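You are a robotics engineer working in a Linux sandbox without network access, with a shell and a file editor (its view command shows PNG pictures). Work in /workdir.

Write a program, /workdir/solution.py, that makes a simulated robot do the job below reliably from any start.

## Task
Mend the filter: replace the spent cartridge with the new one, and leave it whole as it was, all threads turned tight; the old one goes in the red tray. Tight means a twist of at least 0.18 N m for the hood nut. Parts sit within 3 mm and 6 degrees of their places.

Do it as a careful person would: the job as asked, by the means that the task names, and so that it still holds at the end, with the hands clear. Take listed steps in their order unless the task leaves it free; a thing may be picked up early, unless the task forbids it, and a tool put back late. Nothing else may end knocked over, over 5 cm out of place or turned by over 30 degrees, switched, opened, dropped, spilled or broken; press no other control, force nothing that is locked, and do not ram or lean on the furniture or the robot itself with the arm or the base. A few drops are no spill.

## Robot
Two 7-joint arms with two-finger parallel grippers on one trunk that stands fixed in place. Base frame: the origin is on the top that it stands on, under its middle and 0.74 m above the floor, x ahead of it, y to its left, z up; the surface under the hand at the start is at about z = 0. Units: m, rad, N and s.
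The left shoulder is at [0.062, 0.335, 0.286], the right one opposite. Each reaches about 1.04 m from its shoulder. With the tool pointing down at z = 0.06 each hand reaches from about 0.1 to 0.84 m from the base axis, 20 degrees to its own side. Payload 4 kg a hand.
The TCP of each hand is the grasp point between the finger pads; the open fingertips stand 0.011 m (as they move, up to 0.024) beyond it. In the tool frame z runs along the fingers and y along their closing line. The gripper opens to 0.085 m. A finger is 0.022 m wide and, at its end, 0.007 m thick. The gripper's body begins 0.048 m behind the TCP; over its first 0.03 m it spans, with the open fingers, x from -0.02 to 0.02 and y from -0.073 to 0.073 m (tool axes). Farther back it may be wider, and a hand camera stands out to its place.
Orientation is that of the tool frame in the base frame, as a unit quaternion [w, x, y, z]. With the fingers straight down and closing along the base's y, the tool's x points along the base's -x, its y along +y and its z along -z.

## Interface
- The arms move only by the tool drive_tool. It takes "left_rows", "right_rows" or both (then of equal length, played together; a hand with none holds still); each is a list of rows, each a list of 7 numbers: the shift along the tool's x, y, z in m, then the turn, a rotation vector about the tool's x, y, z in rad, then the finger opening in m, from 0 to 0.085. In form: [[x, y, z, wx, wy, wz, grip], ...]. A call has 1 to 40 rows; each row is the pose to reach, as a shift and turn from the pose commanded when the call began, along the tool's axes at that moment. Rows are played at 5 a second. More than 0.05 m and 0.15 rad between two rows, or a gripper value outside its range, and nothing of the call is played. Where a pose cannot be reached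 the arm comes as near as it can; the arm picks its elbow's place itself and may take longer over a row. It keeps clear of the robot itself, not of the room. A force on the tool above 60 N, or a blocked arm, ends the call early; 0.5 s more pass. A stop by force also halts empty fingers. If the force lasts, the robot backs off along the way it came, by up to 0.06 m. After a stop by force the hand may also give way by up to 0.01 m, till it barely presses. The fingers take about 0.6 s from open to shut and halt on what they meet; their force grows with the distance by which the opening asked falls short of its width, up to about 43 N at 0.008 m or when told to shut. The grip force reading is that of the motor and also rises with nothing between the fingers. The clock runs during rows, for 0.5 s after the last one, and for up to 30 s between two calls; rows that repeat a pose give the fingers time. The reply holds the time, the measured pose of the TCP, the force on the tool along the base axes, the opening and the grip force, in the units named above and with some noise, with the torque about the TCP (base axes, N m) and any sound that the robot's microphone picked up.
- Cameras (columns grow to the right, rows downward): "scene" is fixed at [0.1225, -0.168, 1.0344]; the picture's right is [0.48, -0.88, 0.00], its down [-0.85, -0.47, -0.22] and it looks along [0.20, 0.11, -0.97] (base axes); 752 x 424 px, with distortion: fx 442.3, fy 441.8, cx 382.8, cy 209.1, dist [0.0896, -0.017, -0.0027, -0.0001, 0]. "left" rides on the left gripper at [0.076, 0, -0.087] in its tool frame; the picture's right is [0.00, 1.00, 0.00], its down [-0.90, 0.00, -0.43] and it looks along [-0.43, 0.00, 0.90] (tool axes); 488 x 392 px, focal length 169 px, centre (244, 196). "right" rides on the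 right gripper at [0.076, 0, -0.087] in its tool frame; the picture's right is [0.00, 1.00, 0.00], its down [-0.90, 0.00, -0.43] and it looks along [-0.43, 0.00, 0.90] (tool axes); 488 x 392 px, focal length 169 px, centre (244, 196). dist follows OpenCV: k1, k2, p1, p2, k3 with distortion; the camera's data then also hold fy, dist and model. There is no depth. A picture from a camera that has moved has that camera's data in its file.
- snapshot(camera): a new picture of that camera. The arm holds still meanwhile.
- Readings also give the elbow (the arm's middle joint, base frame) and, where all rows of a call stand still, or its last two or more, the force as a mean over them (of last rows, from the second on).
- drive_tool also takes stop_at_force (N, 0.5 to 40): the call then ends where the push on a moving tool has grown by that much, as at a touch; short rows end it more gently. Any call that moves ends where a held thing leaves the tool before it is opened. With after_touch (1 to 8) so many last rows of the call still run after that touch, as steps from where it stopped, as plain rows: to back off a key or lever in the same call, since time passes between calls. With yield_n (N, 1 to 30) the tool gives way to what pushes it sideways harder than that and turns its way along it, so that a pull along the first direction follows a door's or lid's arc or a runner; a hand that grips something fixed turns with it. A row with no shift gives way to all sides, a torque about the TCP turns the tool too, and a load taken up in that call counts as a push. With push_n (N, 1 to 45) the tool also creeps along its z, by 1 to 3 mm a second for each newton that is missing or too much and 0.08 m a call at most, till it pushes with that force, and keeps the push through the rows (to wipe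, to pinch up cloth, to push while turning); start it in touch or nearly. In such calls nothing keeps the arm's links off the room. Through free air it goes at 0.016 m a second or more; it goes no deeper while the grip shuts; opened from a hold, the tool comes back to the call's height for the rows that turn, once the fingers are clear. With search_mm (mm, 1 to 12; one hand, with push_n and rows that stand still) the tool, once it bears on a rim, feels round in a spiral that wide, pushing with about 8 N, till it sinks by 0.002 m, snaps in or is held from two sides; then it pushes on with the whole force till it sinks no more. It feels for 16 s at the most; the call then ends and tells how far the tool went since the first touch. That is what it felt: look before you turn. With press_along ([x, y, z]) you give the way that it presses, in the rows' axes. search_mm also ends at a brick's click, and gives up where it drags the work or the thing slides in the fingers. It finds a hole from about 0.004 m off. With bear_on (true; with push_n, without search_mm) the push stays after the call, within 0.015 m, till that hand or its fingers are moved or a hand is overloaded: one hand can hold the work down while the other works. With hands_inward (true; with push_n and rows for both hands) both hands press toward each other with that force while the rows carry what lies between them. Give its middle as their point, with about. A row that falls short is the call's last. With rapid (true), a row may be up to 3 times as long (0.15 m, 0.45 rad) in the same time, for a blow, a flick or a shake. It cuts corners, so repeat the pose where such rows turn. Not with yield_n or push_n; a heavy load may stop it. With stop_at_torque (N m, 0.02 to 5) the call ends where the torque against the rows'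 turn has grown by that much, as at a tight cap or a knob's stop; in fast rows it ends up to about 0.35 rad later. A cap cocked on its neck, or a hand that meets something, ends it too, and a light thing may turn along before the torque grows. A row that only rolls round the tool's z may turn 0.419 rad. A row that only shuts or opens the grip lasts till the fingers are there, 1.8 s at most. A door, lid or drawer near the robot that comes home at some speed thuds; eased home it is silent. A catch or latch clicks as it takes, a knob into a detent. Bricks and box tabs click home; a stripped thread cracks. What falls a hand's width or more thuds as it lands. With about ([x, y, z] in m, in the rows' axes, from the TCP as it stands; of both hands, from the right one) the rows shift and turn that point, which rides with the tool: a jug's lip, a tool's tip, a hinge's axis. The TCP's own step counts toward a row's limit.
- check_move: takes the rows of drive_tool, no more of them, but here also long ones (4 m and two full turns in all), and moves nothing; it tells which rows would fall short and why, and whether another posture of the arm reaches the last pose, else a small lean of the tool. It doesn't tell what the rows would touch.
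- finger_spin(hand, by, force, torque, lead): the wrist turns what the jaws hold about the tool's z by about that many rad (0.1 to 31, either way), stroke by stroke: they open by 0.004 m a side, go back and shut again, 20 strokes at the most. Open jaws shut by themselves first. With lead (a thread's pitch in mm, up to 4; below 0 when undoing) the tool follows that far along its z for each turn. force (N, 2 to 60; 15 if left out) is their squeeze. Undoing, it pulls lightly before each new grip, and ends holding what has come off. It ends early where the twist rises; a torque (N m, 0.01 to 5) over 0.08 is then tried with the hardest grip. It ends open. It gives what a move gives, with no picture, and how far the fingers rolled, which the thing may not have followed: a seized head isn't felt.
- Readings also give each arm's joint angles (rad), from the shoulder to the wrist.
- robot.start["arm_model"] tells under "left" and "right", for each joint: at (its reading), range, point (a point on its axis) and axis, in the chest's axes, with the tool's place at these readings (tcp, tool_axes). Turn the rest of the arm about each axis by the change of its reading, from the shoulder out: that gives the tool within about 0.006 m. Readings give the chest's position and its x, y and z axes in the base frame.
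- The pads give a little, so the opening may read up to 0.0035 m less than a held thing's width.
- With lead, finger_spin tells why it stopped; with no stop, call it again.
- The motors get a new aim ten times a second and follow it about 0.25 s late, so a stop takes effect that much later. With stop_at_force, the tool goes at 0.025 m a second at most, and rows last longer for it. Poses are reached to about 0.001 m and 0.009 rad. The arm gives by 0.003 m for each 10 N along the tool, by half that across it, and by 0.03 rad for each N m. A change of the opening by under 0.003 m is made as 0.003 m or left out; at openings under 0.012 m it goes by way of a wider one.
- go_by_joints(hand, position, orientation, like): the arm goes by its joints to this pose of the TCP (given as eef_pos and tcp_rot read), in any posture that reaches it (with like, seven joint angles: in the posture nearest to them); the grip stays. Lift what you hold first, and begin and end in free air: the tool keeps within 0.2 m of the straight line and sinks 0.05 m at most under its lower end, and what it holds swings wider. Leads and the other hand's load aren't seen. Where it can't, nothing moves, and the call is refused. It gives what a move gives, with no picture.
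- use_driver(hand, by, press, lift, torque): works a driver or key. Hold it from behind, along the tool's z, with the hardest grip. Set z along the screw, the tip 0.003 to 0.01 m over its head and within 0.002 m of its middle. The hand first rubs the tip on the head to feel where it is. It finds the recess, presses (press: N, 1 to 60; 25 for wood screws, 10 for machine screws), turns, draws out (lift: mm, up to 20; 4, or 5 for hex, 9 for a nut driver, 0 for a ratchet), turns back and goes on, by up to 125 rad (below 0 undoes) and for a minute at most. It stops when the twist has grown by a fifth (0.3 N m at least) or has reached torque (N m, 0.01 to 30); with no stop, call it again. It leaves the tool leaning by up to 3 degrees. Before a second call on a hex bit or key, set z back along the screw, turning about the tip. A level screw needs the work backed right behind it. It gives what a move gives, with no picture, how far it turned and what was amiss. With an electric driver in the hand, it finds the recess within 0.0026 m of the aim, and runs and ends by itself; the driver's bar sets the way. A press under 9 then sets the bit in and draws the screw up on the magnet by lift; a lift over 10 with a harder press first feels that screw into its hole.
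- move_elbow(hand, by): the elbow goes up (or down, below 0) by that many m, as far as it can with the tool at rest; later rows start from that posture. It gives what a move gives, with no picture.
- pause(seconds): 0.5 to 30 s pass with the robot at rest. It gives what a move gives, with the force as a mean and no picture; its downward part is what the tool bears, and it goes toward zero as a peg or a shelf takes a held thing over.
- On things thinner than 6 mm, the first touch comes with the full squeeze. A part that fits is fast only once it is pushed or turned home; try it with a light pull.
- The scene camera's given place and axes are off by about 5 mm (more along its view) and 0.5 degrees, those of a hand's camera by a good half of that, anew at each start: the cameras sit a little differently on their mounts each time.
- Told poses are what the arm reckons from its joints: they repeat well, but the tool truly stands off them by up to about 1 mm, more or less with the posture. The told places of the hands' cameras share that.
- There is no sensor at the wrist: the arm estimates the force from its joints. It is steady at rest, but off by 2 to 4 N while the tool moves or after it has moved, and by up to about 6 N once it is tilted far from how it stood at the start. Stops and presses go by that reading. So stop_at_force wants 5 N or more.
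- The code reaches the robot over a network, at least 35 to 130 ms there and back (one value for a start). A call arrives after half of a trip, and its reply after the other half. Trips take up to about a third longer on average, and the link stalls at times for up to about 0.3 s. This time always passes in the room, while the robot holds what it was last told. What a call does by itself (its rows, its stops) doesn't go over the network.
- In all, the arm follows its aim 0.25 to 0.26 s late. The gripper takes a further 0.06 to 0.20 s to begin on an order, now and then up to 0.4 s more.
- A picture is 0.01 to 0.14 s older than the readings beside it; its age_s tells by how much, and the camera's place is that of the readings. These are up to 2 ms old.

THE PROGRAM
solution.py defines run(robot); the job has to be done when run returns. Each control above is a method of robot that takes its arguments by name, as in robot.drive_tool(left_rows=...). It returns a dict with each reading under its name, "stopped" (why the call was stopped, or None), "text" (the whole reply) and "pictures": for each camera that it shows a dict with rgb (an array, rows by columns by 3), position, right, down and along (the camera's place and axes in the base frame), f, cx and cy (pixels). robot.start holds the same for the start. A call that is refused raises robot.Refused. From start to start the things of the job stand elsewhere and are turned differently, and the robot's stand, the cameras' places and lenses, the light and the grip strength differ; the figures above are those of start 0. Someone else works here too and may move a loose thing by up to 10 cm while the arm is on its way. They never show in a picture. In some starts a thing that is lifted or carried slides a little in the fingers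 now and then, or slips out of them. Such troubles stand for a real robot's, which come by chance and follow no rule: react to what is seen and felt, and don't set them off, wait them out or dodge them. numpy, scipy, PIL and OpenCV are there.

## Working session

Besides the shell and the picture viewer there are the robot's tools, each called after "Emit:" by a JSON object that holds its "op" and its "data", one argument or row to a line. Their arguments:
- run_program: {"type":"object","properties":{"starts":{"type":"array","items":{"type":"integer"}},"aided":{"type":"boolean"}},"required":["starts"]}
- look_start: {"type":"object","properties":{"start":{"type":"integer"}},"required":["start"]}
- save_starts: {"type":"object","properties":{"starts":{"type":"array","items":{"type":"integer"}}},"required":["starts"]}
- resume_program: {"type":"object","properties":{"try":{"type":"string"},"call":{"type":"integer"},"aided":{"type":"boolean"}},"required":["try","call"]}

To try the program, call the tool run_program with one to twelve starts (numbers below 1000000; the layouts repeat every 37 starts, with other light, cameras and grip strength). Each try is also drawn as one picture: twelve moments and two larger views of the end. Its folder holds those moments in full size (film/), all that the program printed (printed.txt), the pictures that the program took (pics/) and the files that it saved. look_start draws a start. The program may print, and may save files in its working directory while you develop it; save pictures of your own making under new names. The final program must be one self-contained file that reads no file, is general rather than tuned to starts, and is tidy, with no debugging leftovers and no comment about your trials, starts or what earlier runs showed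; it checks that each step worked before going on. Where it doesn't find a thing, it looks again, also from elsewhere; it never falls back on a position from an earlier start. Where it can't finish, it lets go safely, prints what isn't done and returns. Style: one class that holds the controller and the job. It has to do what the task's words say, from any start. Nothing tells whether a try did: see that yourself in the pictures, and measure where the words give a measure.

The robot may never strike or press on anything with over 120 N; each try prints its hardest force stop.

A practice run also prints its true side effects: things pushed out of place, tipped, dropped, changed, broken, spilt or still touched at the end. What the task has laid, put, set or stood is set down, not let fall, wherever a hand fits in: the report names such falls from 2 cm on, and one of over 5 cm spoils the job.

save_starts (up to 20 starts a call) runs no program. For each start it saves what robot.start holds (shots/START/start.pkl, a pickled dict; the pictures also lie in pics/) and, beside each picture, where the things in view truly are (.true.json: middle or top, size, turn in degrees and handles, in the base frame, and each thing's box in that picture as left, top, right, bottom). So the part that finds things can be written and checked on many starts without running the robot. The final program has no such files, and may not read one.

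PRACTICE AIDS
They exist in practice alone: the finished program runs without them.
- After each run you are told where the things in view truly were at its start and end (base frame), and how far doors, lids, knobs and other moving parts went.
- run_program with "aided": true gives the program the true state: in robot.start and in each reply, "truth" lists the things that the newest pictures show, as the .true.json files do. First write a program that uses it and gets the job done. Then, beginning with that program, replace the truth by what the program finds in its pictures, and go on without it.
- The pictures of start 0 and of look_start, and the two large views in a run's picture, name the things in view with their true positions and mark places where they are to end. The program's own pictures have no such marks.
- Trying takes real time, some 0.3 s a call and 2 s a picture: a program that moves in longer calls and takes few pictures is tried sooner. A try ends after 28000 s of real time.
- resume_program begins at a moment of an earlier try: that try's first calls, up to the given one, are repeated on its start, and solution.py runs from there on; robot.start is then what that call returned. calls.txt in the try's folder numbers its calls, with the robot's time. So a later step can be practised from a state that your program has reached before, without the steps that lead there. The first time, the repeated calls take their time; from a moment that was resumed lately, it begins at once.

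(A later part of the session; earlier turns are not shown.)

Emit:
{"op": "run_program", "data": {
  "starts": [0,4,6,10,14,16,20,24,29,35],
  "aided": true
}}

```text
start 0: the program ran to its end; ended at 600 s after 361 calls; force stops 0; side effects: none; picture: runs/021_start0/film.png
truly, at the start (base frame, m): filter tub middle [0.236, -0.107, 0.033], turned -54.0 degrees; new cartridge middle [0.376, -0.126, 0.028], turned 65.0 degrees; fan hood middle [0.236, -0.107, 0.066], turned -54.0 degrees; hood nut middle [0.202, -0.06, 0.072], turned -54.0 degrees; hood nut middle [0.27, -0.154, 0.072], turned -54.0 degrees; red tray top [0.31, 0.127, 0.004], turned -102.0 degrees; fume filter leaflet middle [0.619, -0.176, 0.133], turned -91.0 degrees; extruder cover middle [0.39, -0.495, 0.007], turned -84.0 degrees; extruder body middle [0.38, -0.595, 0.011], turned -98.0 degrees; tension lever middle [0.27, -0.529, 0.007], turned -80.0 degrees; scrap tray middle [0.31, 0.127, 0.013], turned -102.0 degrees; extruder leaflet middle [0.609, -0.73, 0.133], turned -90.0 degrees; pivot bush middle [0.28, -0.62, 0.008], turned -90.0 degrees
truly, at the end (base frame, m): filter tub middle [0.208, -0.238, 0.033], turned -90.0 degrees; new cartridge middle [0.379, -0.124, 0.028], turned 65.0 degrees; fan hood middle [0.208, -0.238, 0.066], turned -90.0 degrees; hood nut middle [0.208, -0.18, 0.072], turned -84.0 degrees; hood nut middle [0.108, -0.148, 0.021], turned 9.0 degrees; red tray top [0.31, 0.128, 0.004], turned -102.0 degrees; fume filter leaflet middle [0.619, -0.176, 0.133], turned -91.0 degrees; scrap tray middle [0.31, 0.128, 0.013], turned -102.0 degrees; tension lever middle [0.27, -0.529, 0.007], turned -80.0 degrees; pivot bush middle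 [0.28, -0.62, 0.008], turned -90.0 degrees; extruder body middle [0.38, -0.595, 0.011], turned -98.0 degrees; extruder cover middle [0.39, -0.495, 0.007], turned -84.0 degrees
While letting go: the hood didn't come to rest where it should
While letting go: the hood isn't seen in the fingers

start 4: the program ran to its end; ended at 760 s after 387 calls; force stops 0; side effects: none; picture: runs/021_start4/film.png
truly, at the start (base frame, m): filter tub middle [0.405, -0.064, 0.033], turned -70.0 degrees; new cartridge middle [0.275, -0.05, 0.028], turned 80.0 degrees; fan hood middle [0.405, -0.064, 0.066], turned -70.0 degrees; hood nut middle [0.385, -0.009, 0.072], turned -70.0 degrees; hood nut middle [0.425, -0.118, 0.072], turned -70.0 degrees; red tray top [0.199, 0.108, 0.004], turned 55.0 degrees; fume filter leaflet middle [0.611, -0.088, 0.133], turned -92.0 degrees; extruder cover middle [0.39, -0.395, 0.007], turned -84.0 degrees; extruder body middle [0.38, -0.495, 0.011], turned -98.0 degrees; tension lever middle [0.27, -0.429, 0.007], turned -80.0 degrees; scrap tray middle [0.199, 0.108, 0.013], turned 55.0 degrees; pivot bush middle [0.28, -0.52, 0.008], turned -90.0 degrees; extruder leaflet middle [0.609, -0.63, 0.133], turned -90.0 degrees
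truly, at the end (base frame, m): filter tub middle [0.404, -0.066, 0.033], turned -68.0 degrees; new cartridge middle [0.367, -0.22, 0.025], turned -128.0 degrees; fan hood middle [0.404, -0.067, 0.066], turned -68.0 degrees; red tray top [0.199, 0.108, 0.004], turned 55.0 degrees; scrap tray middle [0.199, 0.108, 0.013], turned 55.0 degrees; pivot bush middle [0.28, -0.52, 0.008], turned -90.0 degrees; tension lever middle [0.27, -0.429, 0.007], turned -80.0 degrees; extruder body middle [0.38, -0.495, 0.011], turned -98.0 degrees; extruder cover middle [0.39, -0.395, 0.007], turned -84.0 degrees; feed knob middle [0.355, -0.73, 0.007], turned 90.0 degrees; idler bearing middle [0.28, -0.74, 0.004], turned -90.0 degrees; extruder leaflet middle [0.609, -0.63, 0.133], turned -90.0 degrees; fume filter leaflet middle [0.612, -0.088, 0.133], turned -93.0 degrees
While letting go: the arm doesn't get to where it should
While letting go: the arm doesn't get to where it should
While letting go: stopped in row 21 (left hand): the arm was blocked (upper arm on something outside); the commanded pose is now the measured one
While letting go: the arm doesn't get to where it should
While letting go: the arm doesn't get to where it should

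start 6: the program ran to its end; ended at 695 s after 383 calls; force stops 0; side effects: none; picture: runs/021_start6/film.png
truly, at the start (base frame, m): filter tub middle [0.232, -0.045, 0.033], turned -124.0 degrees; new cartridge middle [0.4, -0.032, 0.028], turned 6.0 degrees; fan hood middle [0.232, -0.045, 0.066], turned -124.0 degrees; hood nut middle [0.264, 0.004, 0.072], turned -124.0 degrees; hood nut middle [0.2, -0.093, 0.072], turned -124.0 degrees; red tray top [0.367, 0.153, 0.004], turned -58.0 degrees; fume filter leaflet middle [0.586, 0.058, 0.133], turned -85.0 degrees; scrap tray middle [0.367, 0.153, 0.013], turned -58.0 degrees; extruder cover middle [0.39, -0.395, 0.007], turned -84.0 degrees; extruder body middle [0.38, -0.495, 0.011], turned -98.0 degrees; tension lever middle [0.27, -0.429, 0.007], turned -80.0 degrees
truly, at the end (base frame, m): filter tub middle [0.108, -0.153, 0.033], turned -60.0 degrees; new cartridge middle [0.4, -0.032, 0.028], turned 6.0 degrees; fan hood middle [0.108, -0.153, 0.066], turned -60.0 degrees; hood nut middle [0.335, -0.156, 0.011], turned 8.0 degrees; hood nut middle [0.137, -0.203, 0.072], turned -62.0 degrees; red tray top [0.367, 0.153, 0.004], turned -58.0 degrees; tension lever middle [0.27, -0.429, 0.007], turned -80.0 degrees; pivot bush middle [0.28, -0.52, 0.008], turned -90.0 degrees; extruder cover middle [0.39, -0.395, 0.007], turned -84.0 degrees; scrap tray middle [0.367, 0.153, 0.013], turned -58.0 degrees; extruder body middle [0.38, -0.495, 0.011], turned -98.0 degrees; idler bearing middle [0.28, -0.74, 0.004], turned -90.0 degrees; feed knob middle [0.355, -0.73, 0.007], turned 90.0 degrees; drive gear middle [0.28, -0.8, 0.007], turned 90.0 degrees; hex screwdriver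 middle [0.393, -0.881, 0.076], turned -90.0 degrees; cap screw middle [0.395, -0.8, 0.022], turned 90.0 degrees
While letting go: the hood didn't come to rest where it should
While letting go: the hood isn't seen in the fingers
While letting go: the hood isn't seen in the fingers

start 10: the program ran to its end; ended at 1058 s after 502 calls; force stops 0; side effects: none; picture: runs/021_start10/film.png
truly, at the start (base frame, m): filter tub middle [0.601, 0.371, 0.033], turned -139.0 degrees; new cartridge middle [0.452, 0.28, 0.028], turned 150.0 degrees; fan hood middle [0.601, 0.371, 0.066], turned -139.0 degrees; hood nut middle [0.644, 0.41, 0.072], turned -139.0 degrees; hood nut middle [0.557, 0.333, 0.072], turned -139.0 degrees; red tray top [0.725, 0.507, 0.004], turned -124.0 degrees; extruder cover middle [0.35, 0.081, 0.007], turned -129.0 degrees; extruder body middle [0.272, 0.018, 0.011], turned -143.0 degrees; tension lever middle [0.241, 0.142, 0.007], turned -125.0 degrees; pivot bush middle [0.184, 0.071, 0.008], turned -135.0 degrees; extruder leaflet middle [0.338, -0.24, 0.133], turned -135.0 degrees; scrap tray middle [0.725, 0.507, 0.013], turned -124.0 degrees
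truly, at the end (base frame, m): filter tub middle [0.615, 0.378, 0.033], turned -131.0 degrees; new cartridge middle [0.452, 0.28, 0.028], turned 150.0 degrees; fan hood middle [0.56, 0.586, 0.02], turned -2.0 degrees; hood nut middle [0.657, 0.452, 0.011], turned 37.0 degrees; hood nut middle [0.53, 0.449, 0.021], turned 40.0 degrees; spent cartridge middle [0.736, 0.532, 0.029], turned 47.0 degrees; red tray top [0.752, 0.539, 0.004], turned -114.0 degrees; scrap tray middle [0.752, 0.539, 0.013], turned -114.0 degrees; extruder leaflet middle [0.338, -0.24, 0.133], turned -135.0 degrees; extruder body middle [0.272, 0.018, 0.011], turned -143.0 degrees; hex screwdriver middle [0.008, -0.265, 0.076], turned -135.0 degrees; feed knob middle [0.088, -0.131, 0.007], turned 45.0 degrees; pivot bush middle [0.184, 0.071, 0.008], turned -135.0 degrees; cap screw middle [0.043, -0.233, 0.022], turned 45.0 degrees; idler bearing middle [0.028, -0.085, 0.004], turned -135.0 degrees; extruder cover middle [0.35, 0.081, 0.007], turned -129.0 degrees
While letting go: the arm doesn't get to where it should
While letting go: the arm doesn't get to where it should

start 14: the program ran to its end; ended at 462 s after 287 calls; force stops 0; side effects: none; picture: runs/021_start14/film.png
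truly, at the start (base frame, m): filter tub middle [0.611, 0.336, 0.033], turned -122.0 degrees; new cartridge middle [0.376, 0.321, 0.028], turned -111.0 degrees; fan hood middle [0.61, 0.336, 0.066], turned -122.0 degrees; hood nut middle [0.641, 0.385, 0.072], turned -122.0 degrees; hood nut middle [0.58, 0.287, 0.072], turned -122.0 degrees; red tray top [0.736, 0.481, 0.004], turned -117.0 degrees; extruder leaflet middle [0.374, -0.204, 0.133], turned -135.0 degrees; extruder body middle [0.308, 0.053, 0.011], turned -143.0 degrees; extruder cover middle [0.385, 0.117, 0.007], turned -129.0 degrees; pivot bush middle [0.219, 0.106, 0.008], turned -135.0 degrees; tension lever middle [0.277, 0.178, 0.007], turned -125.0 degrees; feed knob middle [0.124, -0.095, 0.007], turned 45.0 degrees
truly, at the end (base frame, m): filter tub middle [0.54, 0.49, 0.033], turned -150.0 degrees; new cartridge middle [0.376, 0.321, 0.028], turned -111.0 degrees; fan hood middle [0.54, 0.49, 0.066], turned -150.0 degrees; hood nut middle [0.651, 0.283, 0.011], turned -2.0 degrees; hood nut middle [0.49, 0.461, 0.072], turned -150.0 degrees; red tray top [0.736, 0.481, 0.004], turned -117.0 degrees; scrap tray middle [0.736, 0.481, 0.013], turned -117.0 degrees; extruder leaflet middle [0.374, -0.204, 0.133], turned -135.0 degrees; extruder body middle [0.308, 0.053, 0.011], turned -143.0 degrees; extruder cover middle [0.385, 0.117, 0.007], turned -129.0 degrees; pivot bush middle [0.219, 0.106, 0.008], turned -135.0 degrees; tension lever middle [0.277, 0.178, 0.007], turned -125.0 degrees; feed knob middle [0.124, -0.095, 0.007], turned 45.0 degrees
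While letting go: the hood didn't come to rest where it should
While letting go: the hood isn't seen in the fingers
While letting go: the hood isn't seen in the fingers

start 16: the program ran to its end; ended at 1377 s after 625 calls; force stops 0; side effects: none; picture: runs/021_start16/film.png
truly, at the start (base frame, m): filter tub middle [0.251, -0.055, 0.033], turned -41.0 degrees; new cartridge middle [0.177, -0.183, 0.028], turned -4.0 degrees; fan hood middle [0.251, -0.055, 0.066], turned -41.0 degrees; hood nut middle [0.208, -0.017, 0.072], turned -41.0 degrees; hood nut middle [0.295, -0.093, 0.072], turned -41.0 degrees; red tray top [0.376, 0.116, 0.004], turned -96.0 degrees; fume filter leaflet middle [0.583, 0.106, 0.133], turned -95.0 degrees; extruder cover middle [0.39, -0.395, 0.007], turned -84.0 degrees; extruder leaflet middle [0.609, -0.63, 0.133], turned -90.0 degrees; extruder body middle [0.38, -0.495, 0.011], turned -98.0 degrees; scrap tray middle [0.376, 0.116, 0.013], turned -96.0 degrees; tension lever middle [0.27, -0.429, 0.007], turned -80.0 degrees; pivot bush middle [0.28, -0.52, 0.008], turned -90.0 degrees
truly, at the end (base frame, m): filter tub middle [0.255, -0.055, 0.033], turned -41.0 degrees; new cartridge middle [0.177, -0.183, 0.028], turned -4.0 degrees; fan hood middle [0.255, -0.055, 0.066], turned -41.0 degrees; hood nut middle [0.212, -0.017, 0.072], turned -41.0 degrees; hood nut middle [0.365, -0.184, 0.011], turned 51.0 degrees; red tray top [0.376, 0.116, 0.004], turned -96.0 degrees; extruder cover middle [0.39, -0.395, 0.007], turned -84.0 degrees; tension lever middle [0.27, -0.429, 0.007], turned -80.0 degrees; extruder leaflet middle [0.609, -0.63, 0.133], turned -90.0 degrees; extruder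 body middle [0.38, -0.495, 0.011], turned -98.0 degrees; scrap tray middle [0.376, 0.116, 0.013], turned -96.0 degrees; pivot bush middle [0.28, -0.52, 0.008], turned -90.0 degrees; fume filter leaflet middle [0.583, 0.106, 0.133], turned -95.0 degrees

start 20: the program ran to its end; ended at 860 s after 440 calls; force stops 0; side effects: ff spent was dropped, not set down; picture: runs/021_start20/film.png
truly, at the start (base frame, m): filter tub middle [0.387, 0.072, 0.033], turned -126.0 degrees; new cartridge middle [0.255, -0.128, 0.028], turned 43.0 degrees; fan hood middle [0.387, 0.072, 0.066], turned -126.0 degrees; hood nut middle [0.421, 0.119, 0.072], turned -126.0 degrees; hood nut middle [0.353, 0.025, 0.072], turned -126.0 degrees; red tray top [0.168, 0.039, 0.004], turned -73.0 degrees; fume filter leaflet middle [0.614, 0.092, 0.133], turned -94.0 degrees; extruder cover middle [0.39, -0.295, 0.007], turned -84.0 degrees; tension lever middle [0.27, -0.329, 0.007], turned -80.0 degrees; extruder body middle [0.38, -0.395, 0.011], turned -98.0 degrees; pivot bush middle [0.28, -0.42, 0.008], turned -90.0 degrees
truly, at the end (base frame, m): filter tub middle [0.382, 0.074, 0.033], turned -123.0 degrees; new cartridge middle [0.255, -0.128, 0.028], turned 43.0 degrees; fan hood middle [0.387, 0.287, 0.031], turned 30.0 degrees; hood nut middle [0.396, -0.098, 0.021], turned -173.0 degrees; hood nut middle [0.26, 0.155, 0.011], turned -26.0 degrees; spent cartridge middle [0.44, -0.083, 0.025], turned -78.0 degrees; red tray top [0.168, 0.039, 0.004], turned -73.0 degrees; scrap tray middle [0.168, 0.039, 0.013], turned -73.0 degrees; tension lever middle [0.27, -0.329, 0.007], turned -80.0 degrees; extruder cover middle [0.39, -0.295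, 0.007], turned -84.0 degrees; pivot bush middle [0.28, -0.42, 0.008], turned -90.0 degrees; extruder body middle [0.38, -0.395, 0.011], turned -98.0 degrees; feed knob middle [0.355, -0.63, 0.007], turned 90.0 degrees; idler bearing middle [0.28, -0.64, 0.004], turned -90.0 degrees; extruder leaflet middle [0.609, -0.53, 0.133], turned -90.0 degrees; hex screwdriver middle [0.393, -0.781, 0.076], turned -90.0 degrees

start 24: the program ran to its end; ended at 913 s after 437 calls; force stops 0; side effects: none; picture: runs/021_start24/film.png
truly, at the start (base frame, m): filter tub middle [0.403, 0.01, 0.033], turned -72.0 degrees; new cartridge middle [0.39, -0.125, 0.028], turned -51.0 degrees; fan hood middle [0.403, 0.01, 0.066], turned -72.0 degrees; hood nut middle [0.385, 0.065, 0.072], turned -72.0 degrees; hood nut middle [0.421, -0.045, 0.072], turned -72.0 degrees; red tray top [0.213, -0.096, 0.004], turned -22.0 degrees; fume filter leaflet middle [0.605, 0.009, 0.133], turned -93.0 degrees; scrap tray middle [0.213, -0.096, 0.013], turned -22.0 degrees; extruder cover middle [0.39, -0.395, 0.007], turned -84.0 degrees; tension lever middle [0.27, -0.429, 0.007], turned -80.0 degrees
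truly, at the end (base frame, m): filter tub middle [0.373, 0.158, 0.033], turned 93.0 degrees; new cartridge middle [0.363, -0.223, 0.028], turned 30.0 degrees; fan hood middle [0.373, 0.158, 0.066], turned 93.0 degrees; hood nut middle [0.377, 0.1, 0.072], turned 79.0 degrees; hood nut middle [0.37, 0.216, 0.078], turned -48.0 degrees; red tray top [0.213, -0.096, 0.004], turned -22.0 degrees; pivot bush middle [0.28, -0.52, 0.008], turned -90.0 degrees; tension lever middle [0.27, -0.429, 0.007], turned -80.0 degrees; extruder body middle [0.38, -0.495, 0.011], turned -98.0 degrees; fume filter leaflet middle [0.605, 0.009, 0.133], turned -93.0 degrees; idler bearing middle [0.28, -0.74, 0.004], turned -90.0 degrees; feed knob middle [0.355, -0.73, 0.007], turned 90.0 degrees; extruder cover middle [0.39, -0.395, 0.007], turned -84.0 degrees; drive gear middle [0.28, -0.8, 0.007], turned 90.0 degrees; hex screwdriver middle [0.393, -0.881, 0.076], turned -90.0 degrees; cap screw middle [0.395, -0.8, 0.022], turned 90.0 degrees
While letting go: the nut isn't seen in the fingers
While letting go: the nut isn't seen in the fingers
While letting go: the nut isn't seen in the fingers

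start 29: the program ran to its end; ended at 1348 s after 689 calls; force stops 0; side effects: none; picture: runs/021_start29/film.png
truly, at the start (base frame, m): filter tub middle [0.545, 0.429, 0.033], turned -122.0 degrees; new cartridge middle [0.4, 0.363, 0.028], turned -82.0 degrees; fan hood middle [0.545, 0.429, 0.066], turned -122.0 degrees; hood nut middle [0.576, 0.478, 0.072], turned -122.0 degrees; hood nut middle [0.514, 0.38, 0.072], turned -122.0 degrees; red tray top [0.756, 0.563, 0.004], turned -131.0 degrees; extruder cover middle [0.35, 0.081, 0.007], turned -129.0 degrees; extruder body middle [0.272, 0.018, 0.011], turned -143.0 degrees; tension lever middle [0.241, 0.142, 0.007], turned -125.0 degrees; pivot bush middle [0.184, 0.071, 0.008], turned -135.0 degrees; extruder leaflet middle [0.338, -0.24, 0.133], turned -135.0 degrees; scrap tray middle [0.756, 0.563, 0.013], turned -131.0 degrees; fume filter leaflet middle [0.728, 0.187, 0.133], turned -126.0 degrees; feed knob middle [0.088, -0.131, 0.007], turned 45.0 degrees
truly, at the end (base frame, m): filter tub middle [0.44, 0.377, 0.06], turned 174.0 degrees; new cartridge middle [0.353, 0.341, 0.028], turned -70.0 degrees; fan hood middle [0.455, 0.376, 0.09], turned 174.0 degrees; hood nut middle [0.399, 0.44, 0.021], turned 133.0 degrees; hood nut middle [0.407, 0.381, 0.122], turned 174.0 degrees; red tray top [0.756, 0.563, 0.004], turned -131.0 degrees; tension lever middle [0.241, 0.142, 0.007], turned -125.0 degrees; extruder cover middle [0.35, 0.081, 0.007], turned -129.0 degrees; extruder body middle [0.272, 0.018, 0.011], turned -143.0 degrees; pivot bush middle [0.184, 0.071, 0.008], turned -135.0 degrees; extruder leaflet middle [0.338, -0.24, 0.133], turned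 -135.0 degrees; fume filter leaflet middle [0.728, 0.187, 0.133], turned -126.0 degrees; feed knob middle [0.088, -0.131, 0.007], turned 45.0 degrees

start 35: the program ran to its end; ended at 939 s after 456 calls; force stops 0; side effects: none; picture: runs/021_start35/film.png
truly, at the start (base frame, m): filter tub middle [0.223, 0.033, 0.033], turned -113.0 degrees; new cartridge middle [0.369, -0.117, 0.028], turned 94.0 degrees; fan hood middle [0.223, 0.033, 0.066], turned -113.0 degrees; hood nut middle [0.246, 0.087, 0.072], turned -113.0 degrees; hood nut middle [0.2, -0.02, 0.072], turned -113.0 degrees; red tray top [0.387, 0.068, 0.004], turned -3.0 degrees; fume filter leaflet middle [0.623, -0.017, 0.133], turned -89.0 degrees; scrap tray middle [0.387, 0.068, 0.013], turned -3.0 degrees; extruder cover middle [0.39, -0.395, 0.007], turned -84.0 degrees; tension lever middle [0.27, -0.429, 0.007], turned -80.0 degrees
truly, at the end (base frame, m): filter tub middle [0.202, 0.03, 0.033], turned -99.0 degrees; new cartridge middle [0.401, -0.22, 0.028], turned 120.0 degrees; fan hood middle [0.252, 0.139, 0.02], turned 137.0 degrees; hood nut middle [0.281, 0.004, 0.011], turned -14.0 degrees; hood nut middle [0.147, -0.107, 0.011], turned 46.0 degrees; spent cartridge middle [0.384, 0.09, 0.032], turned 99.0 degrees; red tray top [0.38, 0.088, 0.004], turned 10.0 degrees; extruder cover middle [0.39, -0.395, 0.007], turned -84.0 degrees; fume filter leaflet middle [0.623, -0.017, 0.133], turned -89.0 degrees; tension lever middle [0.27, -0.429, 0.007], turned -80.0 degrees; scrap tray middle [0.38, 0.088, 0.013], turned 10.0 degrees; extruder body middle [0.38, -0.495, 0.011], turned -98.0 degrees; pivot bush middle [0.28, -0.52, 0.008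], turned -90.0 degrees
```

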